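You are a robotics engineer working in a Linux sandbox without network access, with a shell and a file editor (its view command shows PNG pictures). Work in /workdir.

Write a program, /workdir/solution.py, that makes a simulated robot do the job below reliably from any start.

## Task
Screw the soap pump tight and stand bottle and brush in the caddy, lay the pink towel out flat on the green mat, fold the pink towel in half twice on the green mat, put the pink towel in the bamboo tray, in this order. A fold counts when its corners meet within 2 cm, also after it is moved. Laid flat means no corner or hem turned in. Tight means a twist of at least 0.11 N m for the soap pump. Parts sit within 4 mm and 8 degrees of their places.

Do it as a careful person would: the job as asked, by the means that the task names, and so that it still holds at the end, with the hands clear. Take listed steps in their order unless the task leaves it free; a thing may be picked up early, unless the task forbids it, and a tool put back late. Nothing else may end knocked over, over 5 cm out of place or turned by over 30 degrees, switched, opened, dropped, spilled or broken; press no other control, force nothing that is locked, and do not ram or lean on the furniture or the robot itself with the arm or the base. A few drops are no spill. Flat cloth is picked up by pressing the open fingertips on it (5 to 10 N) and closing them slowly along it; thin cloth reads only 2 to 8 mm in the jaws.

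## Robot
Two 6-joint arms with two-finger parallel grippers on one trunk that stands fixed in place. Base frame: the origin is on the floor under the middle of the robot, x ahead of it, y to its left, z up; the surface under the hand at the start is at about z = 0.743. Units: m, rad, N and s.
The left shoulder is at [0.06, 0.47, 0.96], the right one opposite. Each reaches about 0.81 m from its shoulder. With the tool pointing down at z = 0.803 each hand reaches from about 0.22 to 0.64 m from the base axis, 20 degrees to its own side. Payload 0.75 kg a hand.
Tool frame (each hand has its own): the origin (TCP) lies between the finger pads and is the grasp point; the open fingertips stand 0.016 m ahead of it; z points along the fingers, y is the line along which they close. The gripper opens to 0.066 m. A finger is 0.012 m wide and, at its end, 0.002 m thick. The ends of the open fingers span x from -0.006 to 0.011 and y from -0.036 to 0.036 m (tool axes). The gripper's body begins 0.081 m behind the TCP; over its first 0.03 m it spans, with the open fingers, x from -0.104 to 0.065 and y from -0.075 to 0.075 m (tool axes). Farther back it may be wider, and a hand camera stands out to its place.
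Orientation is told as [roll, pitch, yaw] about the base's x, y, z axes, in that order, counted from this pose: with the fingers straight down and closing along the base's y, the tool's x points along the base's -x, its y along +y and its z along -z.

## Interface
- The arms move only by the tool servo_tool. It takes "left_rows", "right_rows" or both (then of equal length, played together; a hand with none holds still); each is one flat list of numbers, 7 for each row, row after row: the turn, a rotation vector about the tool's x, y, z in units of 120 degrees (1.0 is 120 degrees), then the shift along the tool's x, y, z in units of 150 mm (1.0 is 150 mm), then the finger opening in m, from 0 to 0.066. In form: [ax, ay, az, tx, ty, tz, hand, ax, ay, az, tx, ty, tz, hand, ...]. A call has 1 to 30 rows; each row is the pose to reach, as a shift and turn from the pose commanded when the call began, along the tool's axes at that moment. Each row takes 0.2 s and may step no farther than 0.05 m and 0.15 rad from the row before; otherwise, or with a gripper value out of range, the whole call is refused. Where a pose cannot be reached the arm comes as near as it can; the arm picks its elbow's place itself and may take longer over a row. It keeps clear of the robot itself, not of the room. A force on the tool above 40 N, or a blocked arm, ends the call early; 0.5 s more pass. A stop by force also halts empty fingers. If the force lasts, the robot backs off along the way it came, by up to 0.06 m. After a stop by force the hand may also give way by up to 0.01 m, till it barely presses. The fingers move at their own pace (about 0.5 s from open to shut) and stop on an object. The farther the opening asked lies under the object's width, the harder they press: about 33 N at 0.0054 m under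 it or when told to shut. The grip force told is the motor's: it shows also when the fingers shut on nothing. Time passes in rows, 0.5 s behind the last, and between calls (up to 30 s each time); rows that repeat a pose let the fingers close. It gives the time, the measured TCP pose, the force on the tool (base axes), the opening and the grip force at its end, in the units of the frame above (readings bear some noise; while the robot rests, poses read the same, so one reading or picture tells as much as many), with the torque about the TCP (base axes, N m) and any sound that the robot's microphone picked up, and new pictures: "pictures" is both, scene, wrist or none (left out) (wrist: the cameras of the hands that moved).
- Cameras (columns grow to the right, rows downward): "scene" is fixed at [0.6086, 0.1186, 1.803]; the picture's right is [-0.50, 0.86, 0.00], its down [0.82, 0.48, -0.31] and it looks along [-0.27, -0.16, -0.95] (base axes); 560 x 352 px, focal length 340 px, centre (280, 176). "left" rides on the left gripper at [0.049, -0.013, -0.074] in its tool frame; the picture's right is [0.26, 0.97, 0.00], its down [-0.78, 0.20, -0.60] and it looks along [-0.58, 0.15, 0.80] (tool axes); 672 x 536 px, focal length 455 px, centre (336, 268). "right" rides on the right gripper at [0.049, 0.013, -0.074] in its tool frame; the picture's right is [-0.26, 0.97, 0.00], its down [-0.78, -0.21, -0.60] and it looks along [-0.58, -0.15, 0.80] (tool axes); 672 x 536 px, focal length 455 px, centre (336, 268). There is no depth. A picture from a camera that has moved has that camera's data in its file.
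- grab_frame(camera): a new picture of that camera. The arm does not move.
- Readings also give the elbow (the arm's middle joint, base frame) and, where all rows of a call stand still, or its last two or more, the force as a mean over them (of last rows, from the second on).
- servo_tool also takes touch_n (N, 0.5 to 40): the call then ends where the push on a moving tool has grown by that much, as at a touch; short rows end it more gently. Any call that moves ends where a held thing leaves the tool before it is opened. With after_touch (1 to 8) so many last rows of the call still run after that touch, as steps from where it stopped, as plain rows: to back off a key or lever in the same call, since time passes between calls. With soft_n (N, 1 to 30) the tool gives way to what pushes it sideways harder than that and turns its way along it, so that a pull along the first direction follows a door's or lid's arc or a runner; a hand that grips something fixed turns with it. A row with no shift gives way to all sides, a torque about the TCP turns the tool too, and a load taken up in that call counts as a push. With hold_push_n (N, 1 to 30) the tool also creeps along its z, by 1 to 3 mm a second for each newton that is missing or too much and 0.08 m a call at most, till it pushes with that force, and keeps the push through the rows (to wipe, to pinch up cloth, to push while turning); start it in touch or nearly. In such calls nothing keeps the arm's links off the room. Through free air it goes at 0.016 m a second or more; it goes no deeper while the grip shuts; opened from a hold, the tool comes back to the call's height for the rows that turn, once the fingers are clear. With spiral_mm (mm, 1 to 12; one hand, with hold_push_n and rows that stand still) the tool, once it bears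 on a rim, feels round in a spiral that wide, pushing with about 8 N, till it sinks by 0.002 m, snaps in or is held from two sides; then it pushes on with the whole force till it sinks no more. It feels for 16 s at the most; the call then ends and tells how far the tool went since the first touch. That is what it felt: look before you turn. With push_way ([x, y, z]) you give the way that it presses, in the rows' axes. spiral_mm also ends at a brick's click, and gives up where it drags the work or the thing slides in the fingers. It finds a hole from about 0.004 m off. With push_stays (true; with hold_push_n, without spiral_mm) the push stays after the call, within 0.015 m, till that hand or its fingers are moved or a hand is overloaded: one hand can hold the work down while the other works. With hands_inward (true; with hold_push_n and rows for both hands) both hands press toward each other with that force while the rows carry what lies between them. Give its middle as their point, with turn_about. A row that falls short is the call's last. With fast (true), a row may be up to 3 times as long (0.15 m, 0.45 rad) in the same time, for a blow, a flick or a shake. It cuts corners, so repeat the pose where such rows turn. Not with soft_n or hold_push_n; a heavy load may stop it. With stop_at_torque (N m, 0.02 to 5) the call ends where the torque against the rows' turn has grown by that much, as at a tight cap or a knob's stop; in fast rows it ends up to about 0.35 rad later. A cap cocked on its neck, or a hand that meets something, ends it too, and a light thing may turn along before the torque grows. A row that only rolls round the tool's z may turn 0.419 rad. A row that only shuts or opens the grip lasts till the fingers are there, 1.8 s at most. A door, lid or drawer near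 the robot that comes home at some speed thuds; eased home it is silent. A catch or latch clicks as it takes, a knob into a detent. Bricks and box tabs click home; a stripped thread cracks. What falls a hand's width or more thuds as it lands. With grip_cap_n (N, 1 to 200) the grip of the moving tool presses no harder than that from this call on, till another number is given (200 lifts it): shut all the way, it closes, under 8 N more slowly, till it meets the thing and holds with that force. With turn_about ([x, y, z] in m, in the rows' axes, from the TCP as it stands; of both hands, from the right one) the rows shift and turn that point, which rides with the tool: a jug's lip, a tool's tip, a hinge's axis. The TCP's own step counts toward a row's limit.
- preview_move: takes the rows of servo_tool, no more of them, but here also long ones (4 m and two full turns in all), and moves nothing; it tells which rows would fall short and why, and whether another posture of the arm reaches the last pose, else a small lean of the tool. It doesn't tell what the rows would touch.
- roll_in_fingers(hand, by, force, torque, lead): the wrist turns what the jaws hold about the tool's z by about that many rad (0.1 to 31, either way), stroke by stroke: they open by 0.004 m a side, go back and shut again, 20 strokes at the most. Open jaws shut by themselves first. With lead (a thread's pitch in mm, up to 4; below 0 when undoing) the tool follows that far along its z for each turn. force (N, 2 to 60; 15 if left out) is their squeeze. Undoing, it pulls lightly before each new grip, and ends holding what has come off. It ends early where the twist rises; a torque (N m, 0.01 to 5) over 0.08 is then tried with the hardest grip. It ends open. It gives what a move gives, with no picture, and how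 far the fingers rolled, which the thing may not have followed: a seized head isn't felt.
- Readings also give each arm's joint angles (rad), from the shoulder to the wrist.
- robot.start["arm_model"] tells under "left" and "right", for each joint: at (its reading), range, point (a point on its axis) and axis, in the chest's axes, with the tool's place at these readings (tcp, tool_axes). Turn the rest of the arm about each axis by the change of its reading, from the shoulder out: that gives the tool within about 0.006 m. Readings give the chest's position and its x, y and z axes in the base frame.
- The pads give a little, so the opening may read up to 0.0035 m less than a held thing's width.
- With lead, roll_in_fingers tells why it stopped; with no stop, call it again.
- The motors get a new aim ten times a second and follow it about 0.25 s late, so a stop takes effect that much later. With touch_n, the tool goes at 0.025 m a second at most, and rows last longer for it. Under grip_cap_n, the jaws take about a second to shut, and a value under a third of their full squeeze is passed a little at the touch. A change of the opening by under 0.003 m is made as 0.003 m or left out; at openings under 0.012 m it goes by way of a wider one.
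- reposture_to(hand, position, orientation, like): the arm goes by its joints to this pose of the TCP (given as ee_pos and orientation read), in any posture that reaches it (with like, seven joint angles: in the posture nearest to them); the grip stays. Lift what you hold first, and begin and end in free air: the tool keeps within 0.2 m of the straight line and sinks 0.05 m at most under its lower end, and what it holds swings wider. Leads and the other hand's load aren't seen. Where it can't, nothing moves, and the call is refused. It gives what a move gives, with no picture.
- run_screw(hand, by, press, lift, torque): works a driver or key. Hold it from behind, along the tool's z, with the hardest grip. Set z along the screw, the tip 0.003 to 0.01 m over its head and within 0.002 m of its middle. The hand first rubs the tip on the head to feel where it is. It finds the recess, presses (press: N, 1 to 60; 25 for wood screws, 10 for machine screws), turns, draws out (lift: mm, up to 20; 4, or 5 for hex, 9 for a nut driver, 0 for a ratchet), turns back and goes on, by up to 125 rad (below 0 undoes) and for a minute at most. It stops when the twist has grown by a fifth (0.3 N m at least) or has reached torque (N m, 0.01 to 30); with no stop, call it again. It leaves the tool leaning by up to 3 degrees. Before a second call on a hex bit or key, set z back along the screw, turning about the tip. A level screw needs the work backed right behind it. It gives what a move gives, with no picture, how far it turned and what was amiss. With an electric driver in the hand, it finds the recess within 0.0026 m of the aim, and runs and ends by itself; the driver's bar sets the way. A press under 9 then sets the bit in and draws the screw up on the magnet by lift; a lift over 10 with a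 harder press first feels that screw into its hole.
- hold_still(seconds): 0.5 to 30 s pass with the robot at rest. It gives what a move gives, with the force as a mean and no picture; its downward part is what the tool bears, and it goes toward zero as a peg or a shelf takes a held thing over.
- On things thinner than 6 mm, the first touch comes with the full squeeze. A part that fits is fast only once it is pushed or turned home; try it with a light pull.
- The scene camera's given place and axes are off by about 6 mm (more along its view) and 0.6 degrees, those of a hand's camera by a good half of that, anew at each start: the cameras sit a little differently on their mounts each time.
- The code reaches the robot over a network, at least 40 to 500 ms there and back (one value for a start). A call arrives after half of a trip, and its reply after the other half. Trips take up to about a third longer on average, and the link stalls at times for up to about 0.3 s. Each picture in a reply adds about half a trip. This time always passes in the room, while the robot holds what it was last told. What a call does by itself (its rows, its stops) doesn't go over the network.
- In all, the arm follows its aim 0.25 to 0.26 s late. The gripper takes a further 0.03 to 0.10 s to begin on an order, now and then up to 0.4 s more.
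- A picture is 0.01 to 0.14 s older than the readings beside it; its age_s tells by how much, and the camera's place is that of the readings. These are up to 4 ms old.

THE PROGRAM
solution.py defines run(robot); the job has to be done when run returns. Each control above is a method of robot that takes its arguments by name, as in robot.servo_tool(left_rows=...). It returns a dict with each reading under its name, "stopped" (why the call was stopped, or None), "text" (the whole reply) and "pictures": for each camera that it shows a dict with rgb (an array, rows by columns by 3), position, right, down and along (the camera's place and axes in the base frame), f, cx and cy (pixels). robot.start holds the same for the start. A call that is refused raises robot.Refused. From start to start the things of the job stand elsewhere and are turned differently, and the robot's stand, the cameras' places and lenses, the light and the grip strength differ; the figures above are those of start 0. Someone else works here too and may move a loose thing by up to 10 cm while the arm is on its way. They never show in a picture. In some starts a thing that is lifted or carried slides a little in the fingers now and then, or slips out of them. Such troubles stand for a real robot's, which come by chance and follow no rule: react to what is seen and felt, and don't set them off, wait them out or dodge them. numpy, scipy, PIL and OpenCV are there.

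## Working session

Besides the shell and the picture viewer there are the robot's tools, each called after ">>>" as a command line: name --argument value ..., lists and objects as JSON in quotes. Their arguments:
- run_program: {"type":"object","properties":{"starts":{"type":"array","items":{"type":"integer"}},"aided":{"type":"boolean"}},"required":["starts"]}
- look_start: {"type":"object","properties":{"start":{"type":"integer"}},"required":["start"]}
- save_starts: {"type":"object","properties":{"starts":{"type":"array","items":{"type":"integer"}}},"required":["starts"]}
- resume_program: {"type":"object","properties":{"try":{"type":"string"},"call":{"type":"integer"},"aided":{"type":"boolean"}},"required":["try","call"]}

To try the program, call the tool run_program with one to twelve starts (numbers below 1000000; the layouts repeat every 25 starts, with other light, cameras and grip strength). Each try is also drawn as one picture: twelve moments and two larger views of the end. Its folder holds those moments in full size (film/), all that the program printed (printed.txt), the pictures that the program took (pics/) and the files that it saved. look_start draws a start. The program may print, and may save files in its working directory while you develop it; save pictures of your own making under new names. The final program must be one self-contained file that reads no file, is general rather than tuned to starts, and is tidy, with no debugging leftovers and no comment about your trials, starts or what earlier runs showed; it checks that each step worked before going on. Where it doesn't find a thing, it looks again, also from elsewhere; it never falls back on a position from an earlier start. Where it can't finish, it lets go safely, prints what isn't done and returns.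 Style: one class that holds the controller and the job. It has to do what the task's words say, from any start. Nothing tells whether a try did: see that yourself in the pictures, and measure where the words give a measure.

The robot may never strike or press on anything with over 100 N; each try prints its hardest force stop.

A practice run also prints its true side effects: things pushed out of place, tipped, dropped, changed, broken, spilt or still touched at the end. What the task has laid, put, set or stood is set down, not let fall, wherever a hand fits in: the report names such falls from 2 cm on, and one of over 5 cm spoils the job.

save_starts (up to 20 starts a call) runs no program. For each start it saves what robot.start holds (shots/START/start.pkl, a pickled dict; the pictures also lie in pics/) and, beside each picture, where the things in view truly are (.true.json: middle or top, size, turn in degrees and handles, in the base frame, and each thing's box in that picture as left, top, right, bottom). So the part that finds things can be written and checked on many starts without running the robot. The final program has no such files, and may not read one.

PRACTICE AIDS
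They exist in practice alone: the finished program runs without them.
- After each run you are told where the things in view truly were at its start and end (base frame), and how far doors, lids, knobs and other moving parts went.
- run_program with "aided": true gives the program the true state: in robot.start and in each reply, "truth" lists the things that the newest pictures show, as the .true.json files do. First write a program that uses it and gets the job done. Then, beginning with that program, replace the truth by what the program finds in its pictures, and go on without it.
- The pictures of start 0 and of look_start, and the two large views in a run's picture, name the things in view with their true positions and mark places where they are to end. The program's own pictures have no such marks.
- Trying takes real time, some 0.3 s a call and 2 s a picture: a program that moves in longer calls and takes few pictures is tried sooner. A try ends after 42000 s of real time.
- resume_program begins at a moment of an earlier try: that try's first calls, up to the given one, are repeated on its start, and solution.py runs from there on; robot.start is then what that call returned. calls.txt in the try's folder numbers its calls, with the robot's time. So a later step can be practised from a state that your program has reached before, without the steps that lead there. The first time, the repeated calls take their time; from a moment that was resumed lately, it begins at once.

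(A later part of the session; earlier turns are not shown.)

View /tmp/a.png

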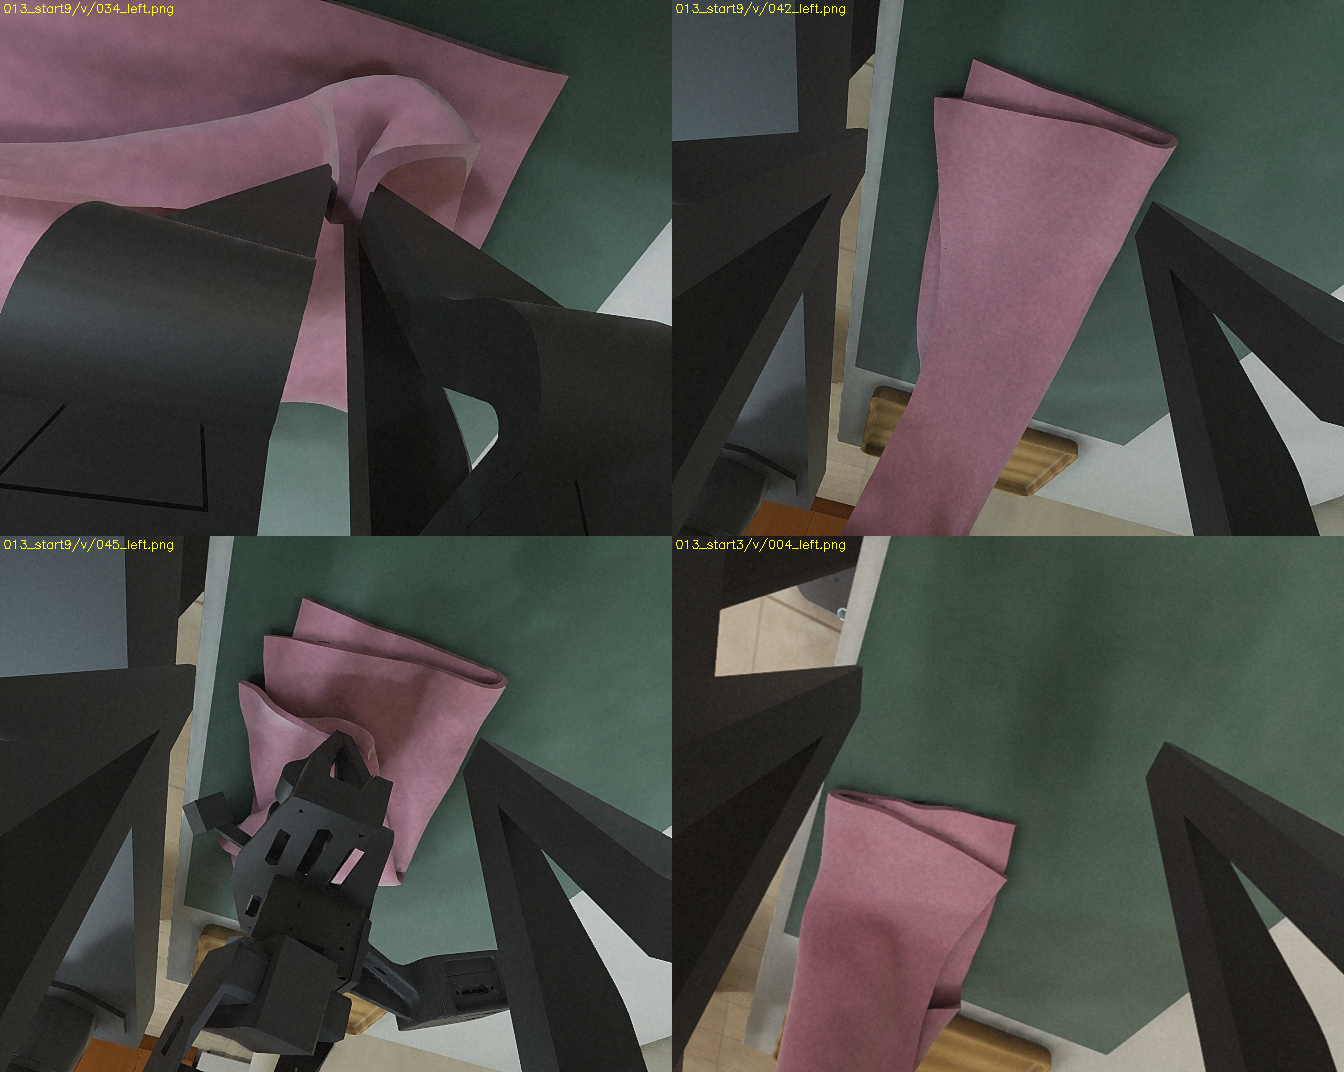

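```bash
cd /workdir; ls dev dev/src dev/exp; wc -l dev/src/*.py
```

```text
dev:
__pycache__
base.py
build.sh
cal
cal_poses.pkl
calib.py
design.py
devbase.py
ed.py
exp
fing.py
gen_cal.py
kin.py
lib.py
m1.png
m2.png
mock.py
mont.py
pk.py
src
t1.py
t2.py
t3.py
t4.py
t5.py

dev/exp:
cal.py
pin.py
pm1.py
pm2.py
pm3.py
tw1.py
tw2.py
tw3.py

dev/src:
a_head.py
b_things.py
c_cloth.py
j_motion.py
m_things.py
p_towel.py
  300 dev/src/a_head.py
  211 dev/src/b_things.py
   55 dev/src/c_cloth.py
  330 dev/src/j_motion.py
  438 dev/src/m_things.py
  202 dev/src/p_towel.py
 1536 total
```

```bash
cd /workdir/dev; cat src/a_head.py src/j_motion.py
```

```text
"""Screws the pump on the soap bottle, fills the caddy, then spreads, folds and stows the towel."""
from types import SimpleNamespace

import cv2
import numpy as np
from scipy.ndimage import binary_fill_holes, gaussian_filter1d, map_coordinates
from scipy.optimize import least_squares
from scipy.spatial.transform import Rotation

HANDS = ("left", "right")
SIDE = {"left": 1.0, "right": -1.0}
UP = np.array([0.0, 0.0, 1.0])
DOWNWARD = np.diag([-1.0, 1.0, -1.0])
OPEN = 0.066
TIP = 0.0165                # fingertips ahead of the TCP
PAD_X = 0.0025              # middle of the pads along the tool's x
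TABLE_Z, MAT_Z = 0.740, 0.743
MAT_HALF = np.array([0.185, 0.26])
TOWEL = np.array([0.28, 0.43])
LAYER = 0.006               # thickness of the towel
FINGERTIP = np.array([0.0035, 0.0, TIP])
PRESS = 0.005               # aiming this far under a surface presses it with about 7 N
SAFE_Z = 0.94               # above everything on the table
PLATFORM_X, PLATFORM_Z = 0.175, 0.84
CELL = 0.002                # of the map of the table
GRID = np.stack(np.meshgrid(np.arange(0.17, 0.87, CELL), np.arange(-0.64, 0.46, CELL), 0.0, indexing="ij"), -1)[:, :, 0]

# Straight edges of a finger as the hand's camera sees them (tool axes, y counted from the pad).
FINGER_EDGES = np.array([[[-1.25, 0.0, 16.5], [-21.7, 5.67, -40.0]],
                         [[-1.25, 0.0, 16.5], [2.8, 0.0, 16.7]],
                         [[8.42, 2.24, 16.9], [16.0, 17.8, -20.0]]]) / 1000
# Joint angles from which a hand's camera sees several edges of the mat.
SURVEY_POSTURES = np.array([[1.0, -0.3, 2.3, 0.0, 0.5, 2.0], [0.3, 0.6, 0.8, 0.9, 1.6, 1.5],
                            [1.1, -0.3, 2.3, -0.8, 1.0, 0.0], [0.0, 0.5, 1.4, 0.6, 1.9, -1.1],
                            [0.1, -0.7, 2.5, 0.5, 0.7, -2.6]])
PARK_POSTURE = np.array([-0.5, -0.45, 1.95, 0.0, 1.55, 0.0])
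# Spots on the mat that suit the arms' reach: for the bottle, and for the pump lying and standing.
BOTTLE_SPOT, LYING_SPOT, STANDING_SPOT = np.array([[0.31, 0.03, MAT_Z], [0.33, 0.195, MAT_Z], [0.45, 0.11, MAT_Z]])


class Failure(Exception):
    """A step of the job could not be done."""


# ---------------------------------------------------------------- geometry

def turn(vector):
    return cv2.Rodrigues(np.asarray(vector, float))[0]


def turn_of(matrix):
    return Rotation.from_matrix(matrix).as_rotvec()


def turn_between(first, second):
    axis = np.cross(first, second)
    return unit(axis) * np.arctan2(norm(axis), first @ second)


def resampled(rows, count):
    """So many rows in even steps along these, without the first."""
    times = np.linspace(0, len(rows) - 1, count + 1)[1:]
    return np.array([np.interp(times, np.arange(len(rows)), column) for column in rows.T]).T


def about_z(angle):
    c, s = np.cos(angle), np.sin(angle)
    return np.array([[c, -s, 0], [s, c, 0], [0, 0, 1]])


def about_y(angle):
    c, s = np.cos(angle), np.sin(angle)
    return np.array([[c, 0, s], [0, 1, 0], [-s, 0, c]])


def norm(vector):
    return np.linalg.norm(vector, axis=-1)


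def unit(vector):
    return vector / (norm(vector)[..., None] + 1e-12)


def wrap(angle, period=2 * np.pi):
    return (angle + period / 2) % period - period / 2


def heading(vector):
    return np.arctan2(vector[1], vector[0])


def level(angle):
    return np.array([np.cos(angle), np.sin(angle), 0.0])


def at_height(point, z):
    return np.array([point[0], point[1], z])


def tool_axes(yaw, lean=0.0, toward=None):
    """Fingers down and turned by yaw, then swung by lean toward a heading (default: the yaw)."""
    toward = yaw if toward is None else toward
    return turn(lean * level(toward - np.pi / 2)) @ about_z(yaw) @ DOWNWARD


def arm_links(model, chest):
    """Link lengths and joint senses of an arm, from the robot's own description."""
    points, axes, angles = np.array(model["point"]), np.array(model["axis"]), np.array(model["at"])
    upper, fore, hand = points[3] - points[1], points[5] - points[3], model["tcp"] - points[5]
    sense = np.sign([axes[0, 2], 1, 1, axes[4] @ fore, 1, axes[6] @ hand])
    bend = np.arctan2(upper @ level(angles[0] * sense[0]), upper[2]) - angles[1]
    return SimpleNamespace(shoulder=points[1] + chest, upper=norm(upper), bend=bend, fore=norm(fore),
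                           hand=norm(hand), sense=sense, limits=np.delete(model["range"], 2, 0))


def arm_points(links, joints):
    """Elbow, wrist, TCP and tool axes at these joint angles."""
    a = joints * links.sense
    waist = about_z(a[0])
    elbow = links.shoulder + links.upper * (waist @ about_y(a[1] + links.bend))[:, 2]
    forearm = waist @ about_y(a[1] + a[2])
    wrist = elbow + links.fore * forearm[:, 2]
    axes = forearm @ about_z(a[3]) @ about_y(a[4]) @ about_z(a[5])
    return elbow, wrist, wrist + links.hand * axes[:, 2], axes


def forward(links, joints):
    return arm_points(links, joints)[2:]


def inverse(links, position, axes, near, margin=0.0):
    """The joint angles nearest to `near` that give this pose; None where there are none."""
    reach = position - links.hand * axes[:, 2] - links.shoulder
    radius, span = np.hypot(reach[0], reach[1]), norm(reach)
    cosine = (links.upper ** 2 + span ** 2 - links.fore ** 2) / (2 * links.upper * span)
    if abs(cosine) > 1:
        return None
    upper = np.arctan2(radius, reach[2]) - np.arccos(cosine)
    fore = np.arctan2(radius - links.upper * np.sin(upper), reach[2] - links.upper * np.cos(upper))
    rest = (about_z(heading(reach)) @ about_y(fore)).T @ axes
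    options = []
    for flip in (1, -1):
        roll = np.arctan2(flip * rest[1, 2], flip * rest[0, 2])
        pitch = flip * np.arccos(np.clip(rest[2, 2], -1, 1))
        spin = heading(((about_z(roll) @ about_y(pitch)).T @ rest)[:, 0])
        joints = links.sense * [heading(reach), upper - links.bend, fore - upper + links.bend, roll, pitch, spin]
        if np.all(joints > links.limits[:, 0] + margin) and np.all(joints < links.limits[:, 1] - margin):
            options.append(joints)
    return min(options, key=lambda joints: norm(joints - near), default=None)


def sag_and_friction(links, joints):
    """How far each soft joint hangs from its command, and half the width of its friction band."""
    elbow, wrist, tcp, _ = arm_points(links, joints)
    out = level(joints[0] * links.sense[0])
    r_elbow, r_wrist, r_tcp = ((point - links.shoulder) @ out for point in (elbow, wrist, tcp))
    on_shoulder = 7.6 * r_elbow + 7.6 * r_wrist + 3.9 * r_tcp
    on_elbow = 7.6 * (r_wrist - r_elbow) + 3.9 * (r_tcp - r_elbow)
    sag = np.array([0, 3.4 * on_shoulder, 1.5 * on_elbow, 0, 0, 0])
    band = np.array([3, 3 + 2.2 * abs(on_shoulder), 5 + 2 * abs(on_elbow), 4, 6, 4])
    return sag / 1000, band / 1000


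# ---------------------------------------------------------------- pictures

def project(view, points):
    local = (points - view.position) @ view.axes
    return local[..., :2] / np.maximum(local[..., 2:], 1e-3) * view.f + view.centre


def rays(view, pixels):
    flat = (np.asarray(pixels, float) - view.centre) / view.f
    return np.concatenate([flat, np.ones(flat.shape[:-1] + (1,))], -1) @ view.axes.T


def on_plane(view, pixels, z):
    ray = rays(view, pixels)
    return view.position + ray * ((z - view.position[2]) / np.minimum(ray[..., 2:], -1e-3))


def shifted(view, change):
    """The view with its camera moved and turned by a small change (base axes)."""
    return SimpleNamespace(**{**vars(view), "position": view.position + change[:3],
                              "axes": turn(change[3:6]) @ view.axes})


def sample(image, pixels):
    where = [pixels[..., 1], pixels[..., 0]]
    if image.ndim == 2:
        return map_coordinates(image, where, order=1, mode="nearest")
    return np.stack([map_coordinates(plane, where, order=1, mode="nearest") for plane in np.moveaxis(image, 2, 0)], -1)


def within(image, pixels, border=2):
    return np.all((pixels >= border) & (pixels <= np.array(image.shape[1::-1]) - 1 - border), axis=-1)


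def colours(rgb, white=1.0, blur=0.8):
    """Brightness, redness and blueness (both as logarithms against green) of a picture."""
    image = (cv2.GaussianBlur(rgb.astype(np.float32), (0, 0), blur) + 2) / np.float32(white)
    return image[..., 1], np.log(image[..., 0] / image[..., 1]), np.log(image[..., 2] / image[..., 1])


def opened(mask, size):
    return cv2.morphologyEx(mask.astype(np.uint8), cv2.MORPH_OPEN, np.ones((size, size), np.uint8))


def blobs(mask, least):
    """The connected parts of a mask with at least so many pixels, the largest first."""
    count, labels, stats, _ = cv2.connectedComponentsWithStats(mask.astype(np.uint8))
    order = sorted(range(1, count), key=lambda k: -stats[k, cv2.CC_STAT_AREA])
    return [labels == k for k in order if stats[k, cv2.CC_STAT_AREA] >= least]


def outline(mask):
    contours = cv2.findContours(mask.astype(np.uint8), cv2.RETR_EXTERNAL, cv2.CHAIN_APPROX_NONE)[0]
    return max(contours, key=len)[:, 0].astype(float)


def peak_places(profiles):
    """For each row, where its highest value lies, to a fraction of a sample."""
    best = np.clip(np.argmax(profiles, 1), 1, profiles.shape[1] - 2)
    before, top, after = (profiles[np.arange(len(best)), best + k] for k in (-1, 0, 1))
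    return best + np.clip(0.5 * (before - after) / np.minimum(before - 2 * top + after, -1e-9), -1, 1)


def green_mask(rgb):
    bright, red, blue = colours(rgb, blur=1.0)
    return opened((red + blue < -0.28) & (red < -0.08) & (red > -0.55) & (blue < -0.04) & (bright > 28), 5)


def mat_border(rgb, reach):
    """Pixels on the border between the green mat and the table, and the table's colour there."""
    image = cv2.GaussianBlur(rgb.astype(np.float32), (0, 0), 1.0) + 2
    steps = np.linspace(-reach, reach, 21)
    pixels, table = [np.zeros((0, 2))], [np.zeros((0, 3))]
    for part in blobs(green_mask(rgb), 1500):
        border = gaussian_filter1d(outline(part), 3, axis=0, mode="wrap")
        normal = unit(np.roll(border, -3, 0) - np.roll(border, 3, 0))[::5, ::-1] * [-1, 1]
        lines = border[::5, None] + normal[:, None] * steps[:, None]
        seen = sample(image, lines)
        inner, outer = seen[:, :3, 0].mean(1), seen[:, -4:].mean(1)
        good = within(rgb, lines).all(1) & (outer[:, 0] > 1.6 * inner) & (outer.max(1) < 1.3 * outer.min(1))
        place = (peak_places(np.gradient(seen[..., 0], axis=1)) - 10) * reach / 10
        pixels.append((border[::5] + normal * place[:, None])[good])
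        table.append(outer[good])
    return np.vstack(pixels), np.vstack(table)


def mat_corners(mat):
    flat = np.array([[-1, -1], [1, -1], [1, 1], [-1, 1]]) * MAT_HALF @ about_z(mat[2])[:2, :2].T + mat[:2]
    return np.c_[flat, np.full(4, MAT_Z)]


def border_misfit(view, pixels, mat):
    """Distance in pixels from each border pixel to the nearest edge of the mat."""
    corners = mat_corners(mat) - view.position
    planes = np.cross(corners, np.roll(corners, -1, 0))
    misfit = rays(view, pixels) @ (planes / norm((planes @ view.axes)[:, :2])[:, None]).T * view.f
    return misfit[np.arange(len(misfit)), np.argmin(np.abs(misfit), 1)]


def finger_edges(opening):
    edges = FINGER_EDGES + [0, opening / 2, 0]
    return np.vstack([edges, edges * [1, -1, 1]])


def fit_mount(camera, image):
    """Corrects a hand camera's place in the tool frame from the open fingers' outline in a picture."""
    edges, change = finger_edges(OPEN), np.zeros(6)
    which = np.repeat(np.arange(6), [40, 8, 40] * 2)
    along = np.concatenate([np.linspace(0.1, 1, 40), np.linspace(0.3, 1.6, 8), np.linspace(0.1, 1, 40)] * 2)
    points = edges[which, 0] + (edges[which, 1] - edges[which, 0]) * along[:, None]
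    inside = np.array([[0.004, sign * (OPEN / 2 + 0.003), -0.005] for sign in np.repeat([1, -1], 3)])

    def lines(view):
        ends = project(view, edges)
        normal = unit(ends[:, 1] - ends[:, 0])[:, ::-1] * [-1, 1]
        return ends[:, 0], normal * np.sign(np.sum((ends[:, 0] - project(view, inside)) * normal, 1))[:, None]

    for reach in (50, 20, 6, 3):
        view = shifted(camera, change)
        steps = np.arange(-reach, reach + 0.1, 0.5)
        start, normal = project(view, points), lines(view)[1][which]
        across = start[:, None] + normal[:, None] * steps[:, None]
        seen = sample(image, across)
        rise = np.gradient(np.log(seen + 10) if reach > 6 else seen, axis=1)
        good = within(image, start, 8) & (seen[:, -1] > 1.3 * seen.min(1))
        found = start + normal * (peak_places(rise) * 0.5 - reach)[:, None]

        def misfit(x):
            origin, outward = lines(shifted(camera, x))
            distance = np.sum((found - origin[which]) * outward[which], 1)
            return np.r_[distance[good], x / ([0.006] * 3 + [0.008] * 3)]

        change = least_squares(misfit, change, loss="soft_l1" if reach > 6 else "cauchy",
                               f_scale=max(reach / 20, 0.5), x_scale=0.002).x
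    return shifted(camera, change)


class Job:
    """The controller of both arms, and the steps of the job."""

    def __init__(self, robot):
        self.robot = robot
        self.reading = robot.start
        self.arm = {hand: self.describe_arm(hand) for hand in HANDS}
        self.white = {}
        self.scene_error = np.zeros(6)
        self.mat = None
        self.things = {}
        self.held = None
        self.cargo = None

    def describe_arm(self, hand):
        start, side = self.robot.start, SIDE[hand]
        links = arm_links(start["arm_model"][hand], np.array(start["chest position"]))
        joints = np.delete(start[hand + "_joint angles"], 2)
        right, along = unit(np.array([0.2558 * side, 0.9667, 0])), unit(np.array([-0.577, 0.1526 * side, 0.8024]))
        picture = start["pictures"][hand]
        camera = SimpleNamespace(position=np.array([0.0485, -0.013 * side, -0.074]),
                                 axes=np.c_[right, np.cross(along, right), along], f=picture["f"],
                                 centre=np.array([picture["cx"], picture["cy"]]) - 0.5)
        return SimpleNamespace(links=links, camera=camera, offset=np.zeros(6), goal=joints, command=joints,
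                               way=np.zeros(6), bias=np.zeros((2, 6)), sure=False, opening=start[hand + "_grip_width"])

    # ------------------------------------------------------------ where the arms are

    def read_joints(self, hand):
        """Joint angles as the motors tell them, refined by the more finely resolved pose reading."""
        rough = np.delete(self.reading[hand + "_joint angles"], 2)
        axes = Rotation.from_euler("xyz", self.reading[hand + "_orientation"]).as_matrix() @ DOWNWARD
        fine = inverse(self.arm[hand].links, np.array(self.reading[hand + "_ee_pos"]), axes, rough, -0.1)
        return fine if fine is not None and np.abs(fine - rough).max() < 0.006 else rough

    def joints(self, hand):
        return self.read_joints(hand) + self.arm[hand].offset

    def pose(self, hand):
        return forward(self.arm[hand].links, self.joints(hand))
< truncated lines 341-350 >
... is None else near, margin)

    def outward(self, hand, point):
        return heading(point - self.arm[hand].links.shoulder)

    def within_reach(self, hand, position, axes):
        links = self.arm[hand].links
        slack = links.upper + links.fore - norm(position - links.hand * axes[:, 2] - links.shoulder)
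        return slack > 0.015 and self.solve(hand, position, axes) is not None

    # ------------------------------------------------------------ moving

    def line(self, hand, position, axes=None, step=0.035, start=None):
        """Joint angles along a straight line to a pose."""
        joints = self.arm[hand].goal if start is None else start
        origin, first = forward(self.arm[hand].links, joints)
        swing = np.zeros(3) if axes is None else turn_of(axes @ first.T)
        count = 1 + int(max(norm(position - origin) / step, norm(swing) / (3.5 * step)))
        path = []
        for share in np.arange(1, count + 1) / count:
            joints = self.solve(hand, origin + share * (position - origin), turn(share * swing) @ first, joints, 0.06)
            if joints is None:
                raise Failure(f"the {hand} hand cannot reach {np.round(position, 3)}")
            path.append(joints)
        return path

    def arc(self, hand, joints, step=0.04, start=None):
        """Joint angles along a straight line in joint space."""
        first = self.arm[hand].goal if start is None else start
        poses = [forward(self.arm[hand].links, first + share * (joints - first)) for share in np.linspace(0, 1, 9)]
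        pace = max(max(norm(b[0] - a[0]) / step, norm(turn_of(b[1] @ a[1].T)) / (3.4 * step))
                   for a, b in zip(poses, poses[1:]))
        count = 1 + int(max(8 * pace, np.abs(joints - first).max() / 0.25))
        return list(first + np.arange(1, count + 1)[:, None] / count * (joints - first))

    def commands(self, hand, path):
        """The joint commands that make the sagging, sticking joints follow a path."""
        arm = self.arm[hand]
        previous, way, result = self.joints(hand), arm.way, []
        for joints in path:
            way = np.clip(way + (joints - previous) / 0.004, -1, 1)
            sag, band = sag_and_friction(arm.links, joints)
            bias = arm.bias[0] * (1 - way) / 2 + arm.bias[1] * (1 + way) / 2
            result.append(np.clip(joints - arm.offset - sag + way * band - bias,
                                  arm.links.limits[:, 0] + 0.01, arm.links.limits[:, 1] - 0.01))
            previous = joints
        arm.way = way
        return result

    def follow(self, paths, openings=None, free=True, **options):
        """Plays joint paths of one or both hands together. Returns why the robot stopped, if it did."""
        count = max(len(path) for path in paths.values())
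        tracks = {}
        for hand, path in paths.items():
            arm = self.arm[hand]
            path = list(path) + [path[-1]] * (count - len(path))
            wanted = np.broadcast_to((openings or {}).get(hand, arm.opening), count)
            tracks[hand] = np.c_[[arm.command] + self.commands(hand, path), np.r_[wanted[0], wanted]]
            arm.goal, arm.opening = path[-1], float(wanted[-1])
        stopped = self.play(tracks, **options)
        for hand in paths:
            arm = self.arm[hand]
            if stopped or "hold_push_n" in options or "soft_n" in options:
                arm.goal = self.joints(hand)
            elif free:
                error = np.clip(self.joints(hand) - arm.goal, -0.03, 0.03) * (np.abs(arm.way) == 1)
                arm.bias = np.clip(arm.bias + error * np.where([arm.way < 0, arm.way > 0], 1.0, 0.4), -0.05, 0.05)
        return stopped

    def play(self, tracks, turn_limit=0.145, **options):
        """Sends tracks of joint commands and openings, split into steps and calls that the robot accepts."""
        pieces = 1
        for hand, track in tracks.items():
            poses = [forward(self.arm[hand].links, row[:6]) for row in track]
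            pieces = np.maximum(pieces, [1 + int(max(norm(b[0] - a[0]) / 0.048, norm(turn_of(b[1] @ a[1].T)) / turn_limit))
                                         for a, b in zip(poses, poses[1:])])
        times = np.concatenate([k + np.arange(1, n + 1) / n for k, n in enumerate(pieces)])
        for first in range(0, len(times), 30):
            sent, rows = {}, {}
            for hand, track in tracks.items():
                arm = self.arm[hand]
                sent[hand] = np.array([np.interp(times[first:first + 30], np.arange(len(track)), column)
                                       for column in track.T]).T
                origin, frame = forward(arm.links, arm.command)
                rows[hand + "_rows"] = []
                for row in sent[hand]:
                    position, axes = forward(arm.links, row[:6])
                    rows[hand + "_rows"] += np.r_[turn_of(frame.T @ axes) / np.radians(120),
                                                  (position - origin) @ frame / 0.15, np.clip(row[6], 0, OPEN)].tolist()
            self.reading = self.robot.servo_tool(**rows, **options)
            stopped = self.reading["stopped"] or ("out of reach" if "out of reach" in self.reading["text"] else None)
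            for hand in tracks:
                self.track_command(hand, sent[hand][:, :6], stopped, options)
            if stopped:
                return stopped
        return None

    def track_command(self, hand, sent, stopped, options):
        """Works out what the arm is now commanded to, also where a call ended early or gave way."""
        arm = self.arm[hand]
        yielded = "hold_push_n" in options or "soft_n" in options
        if not stopped and not yielded:
            arm.command = sent[-1]
            return
        joints = self.read_joints(hand)
        neutral = joints - sag_and_friction(arm.links, joints)[0]
        command = sent[-1]
        if stopped:
            track = np.vstack([arm.command, sent])
            dense = np.vstack([np.linspace(a, b, 20) for a, b in zip(track, track[1:])])
            command = dense[np.argmin(norm((dense - neutral) * [1, 1, 1, 0.3, 0.3, 0.3]))]
        if yielded:
            position, axes = forward(arm.links, neutral)
            position = position + axes[:, 2] * (0.009 + options.get("hold_push_n", 0) / 1400)
            estimate = inverse(arm.links, position, forward(arm.links, command)[1], command, -0.1)
            command = neutral if estimate is None else estimate
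        arm.command, arm.way, arm.bias, arm.sure = command, np.zeros(6), arm.bias - arm.bias.mean(0), False

    def resync(self, hand):
        """In free air, makes the arm's command exactly what the controller takes it to be."""
        arm = self.arm[hand]
        position, axes = forward(arm.links, arm.command)
        try:
            self.reading = self.robot.reposture_to(
                hand=hand, position=position.tolist(), like=np.insert(arm.command, 2, 0).tolist(),
                orientation=Rotation.from_matrix(axes @ DOWNWARD).as_euler("xyz").tolist())
        except self.robot.Refused:
            return
        arm.bias, arm.sure = arm.bias - arm.bias.mean(0), True

    def move(self, hand, position, axes=None, opening=None, step=0.035, **options):
        return self.follow({hand: self.line(hand, position, axes, step)},
                           None if opening is None else {hand: opening}, **options)

    def swing(self, hand, position, axes, opening=None):
        """Goes to a pose through free air by the shortest way of the joints."""
        joints = self.solve(hand, position, axes)
        if joints is None:
            raise Failure(f"the {hand} hand cannot reach {np.round(position, 3)}")
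        for _ in range(2):
            stopped = self.follow({hand: self.arc(hand, joints)}, None if opening is None else {hand: opening})
            if self.arm[hand].sure:
                break
            self.resync(hand)
        return stopped

    def travel(self, hand, position, axes, opening=None):
        """Goes to a pose over the top of whatever stands on the table."""
        here, frame = self.goal(hand)
        if norm((position - here)[:2]) < 0.03 and norm(turn_of(axes @ frame.T)) < 0.3 and self.arm[hand].sure:
            return self.move(hand, position, axes, opening)
        if here[2] < SAFE_Z - 0.01:
            self.move(hand, self.pulled_in(hand, at_height(here, SAFE_Z), frame), step=0.045)
        self.swing(hand, self.pulled_in(hand, at_height(position, max(position[2], SAFE_Z)), axes), axes, opening)
        if position[2] < SAFE_Z:
            self.move(hand, position)

    def pulled_in(self, hand, position, axes):
        """A position, brought nearer to the shoulder if it is out of reach."""
        for pull in np.arange(0, 0.15, 0.005):
            nearer = position - pull * level(self.outward(hand, position))
            if self.within_reach(hand, nearer, axes):
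                return nearer
        return position

    def settle(self, hand, sideways=0.001, upright=0.003, tries=6):
        """Nudges the command until the tool really stands at its goal."""
        for _ in range(tries):
            error = self.pose(hand)[0] - self.goal(hand)[0]
            if norm(error[:2]) < sideways and abs(error[2]) < upright:
                return
            self.follow({hand: [self.arm[hand].goal]})

    def set_fingers(self, hand, opening, rows=3, **options):
        """Moves the fingers and leaves the arm's command as it is."""
        arm = self.arm[hand]
        arm.opening = opening
        self.play({hand: np.tile(np.r_[arm.command, opening], (rows + 1, 1))}, **options)
        if "hold_push_n" in options:
            arm.goal = self.joints(hand)
        return self.width(hand)

    def roll(self, hand, angle, pace=0.38, **options):
        """Turns only the last joint, clockwise as the hand sees it. Returns the angle turned, and any stop."""
        arm = self.arm[hand]
        sense, before = arm.links.sense[5], self.read_joints(hand)[5]
        track = np.tile(np.r_[arm.command, arm.opening], (2 + int(abs(angle) / pace), 1))
        track[:, 5] += np.linspace(0, angle * sense, len(track))
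        stopped = self.play({hand: track}, 0.41, **options)
        arm.goal = np.r_[arm.goal[:5], self.joints(hand)[5]]
        return (self.read_joints(hand)[5] - before) * sense, stopped

    def roll_room(self, hand):
        """How far the last joint can still be turned back (negative) and on."""
        arm = self.arm[hand]
        return np.sort((arm.links.limits[5] + [0.12, -0.12] - arm.command[5]) * arm.links.sense[5])

    def park(self, *hands):
        self.follow({hand: self.arc(hand, PARK_POSTURE) for hand in hands})

    # ------------------------------------------------------------ cameras

    def hand_view(self, hand, joints):
        camera = self.arm[hand].camera
        position, axes = forward(self.arm[hand].links, joints)
        return SimpleNamespace(position=position + axes @ camera.position, axes=axes @ camera.axes,
                               f=camera.f, centre=camera.centre, name=hand)

    def look(self, name):
        """A new picture with its camera's corrected place."""
        reply = self.robot.grab_frame(camera=name)
        self.reading = {**self.reading, **reply}
        picture = reply["pictures"][name]
        if name == "scene":
            view = SimpleNamespace(position=np.array(picture["position"]), f=picture["f"], name=name,
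                                   axes=np.c_[picture["right"], picture["down"], picture["along"]],
                                   centre=np.array([picture["cx"], picture["cy"]]) - 0.5)
            view = shifted(view, self.scene_error)
        else:
            view = self.hand_view(name, self.joints(name))
            view.opening, view.mount = self.width(name), self.arm[name].camera
        view.rgb, view.white = picture["rgb"], self.white.get(name)
        return view

    def calibrate(self):
        """Finds the mat, the cameras' true places and the joints' zero errors from the mat's edges."""
        for hand in HANDS:
            self.resync(hand)
        self.follow({hand: self.line(hand, at_height(self.goal(hand)[0], 1.05)) for hand in HANDS},
                    dict.fromkeys(HANDS, OPEN))
        shots = {hand: [] for hand in HANDS}
        for posture in SURVEY_POSTURES:
            self.follow({hand: self.arc(hand, posture) + [posture] for hand in HANDS})
            for hand in HANDS:
                rgb = self.look(hand).rgb
                shots[hand].append((self.read_joints(hand), rgb, *mat_border(rgb, 5)))
        self.park(*HANDS)
        scene = self.look("scene")
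        border, table = mat_border(scene.rgb, 3)
        if len(border) < 30:
            raise Failure("the green mat is not in view")
        self.white["scene"] = np.median(table, 0)
        for hand in HANDS:
            table = np.vstack([shot[3] for shot in shots[hand]])
            self.white[hand] = np.median(table, 0)
            mean = np.mean([shot[1][..., 1] for shot in shots[hand]], 0, dtype=np.float32)
            self.arm[hand].camera = fit_mount(self.arm[hand].camera, cv2.GaussianBlur(mean, (0, 0), 1))
        self.fit_arms(shots, scene, border)

    def fit_arms(self, shots, scene, border):
        flat = on_plane(scene, border, MAT_Z)[:, :2]
        middle, size, angle = cv2.minAreaRect(flat.astype(np.float32))
        first = np.r_[middle, wrap(np.radians(angle) + (size[0] > size[1]) * np.pi / 2, np.pi)]
        cameras = {hand: self.arm[hand].camera for hand in HANDS}
        spread = np.r_[[0.05] * 3, [0.008] * 3, [0.01] * 3,
                       ([0.02, 0.008, 0.008, 0.03, 0.03, 0.04] + [0.0003] * 3 + [0.002] * 3) * 2]

        def misfit(x):
            mat = first + x[:3]
            parts = [x / spread * 3, border_misfit(shifted(scene, x[3:9]), border, mat)]
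            for hand, own in zip(HANDS, x[9:].reshape(2, 12)):
                self.arm[hand].camera = shifted(cameras[hand], own[6:])
                parts += [border_misfit(self.hand_view(hand, joints + own[:6]), pixels[::2], mat)
                          for joints, _, pixels, _ in shots[hand]]
            return np.concatenate(parts)

        def robust(x, scale):
            values = misfit(x)
            seen = values[len(x):]
            return np.r_[values[:len(x)], np.sign(seen) * scale * np.sqrt(np.log1p((seen / scale) ** 2))]

        x = np.zeros(len(spread))
        for scale in (20, 5, 1.5):
            x = least_squares(robust, x, args=(scale,), x_scale=spread, max_nfev=12).x
        if np.median(np.abs(misfit(x))) > 1.5:
            raise Failure("the cameras do not agree on where the mat is")
        self.mat, self.scene_error = first + x[:3], x[3:9]
        for hand, own in zip(HANDS, x[9:].reshape(2, 12)):
            self.arm[hand].offset = own[:6]
            self.arm[hand].goal = self.arm[hand].goal + own[:6]
```

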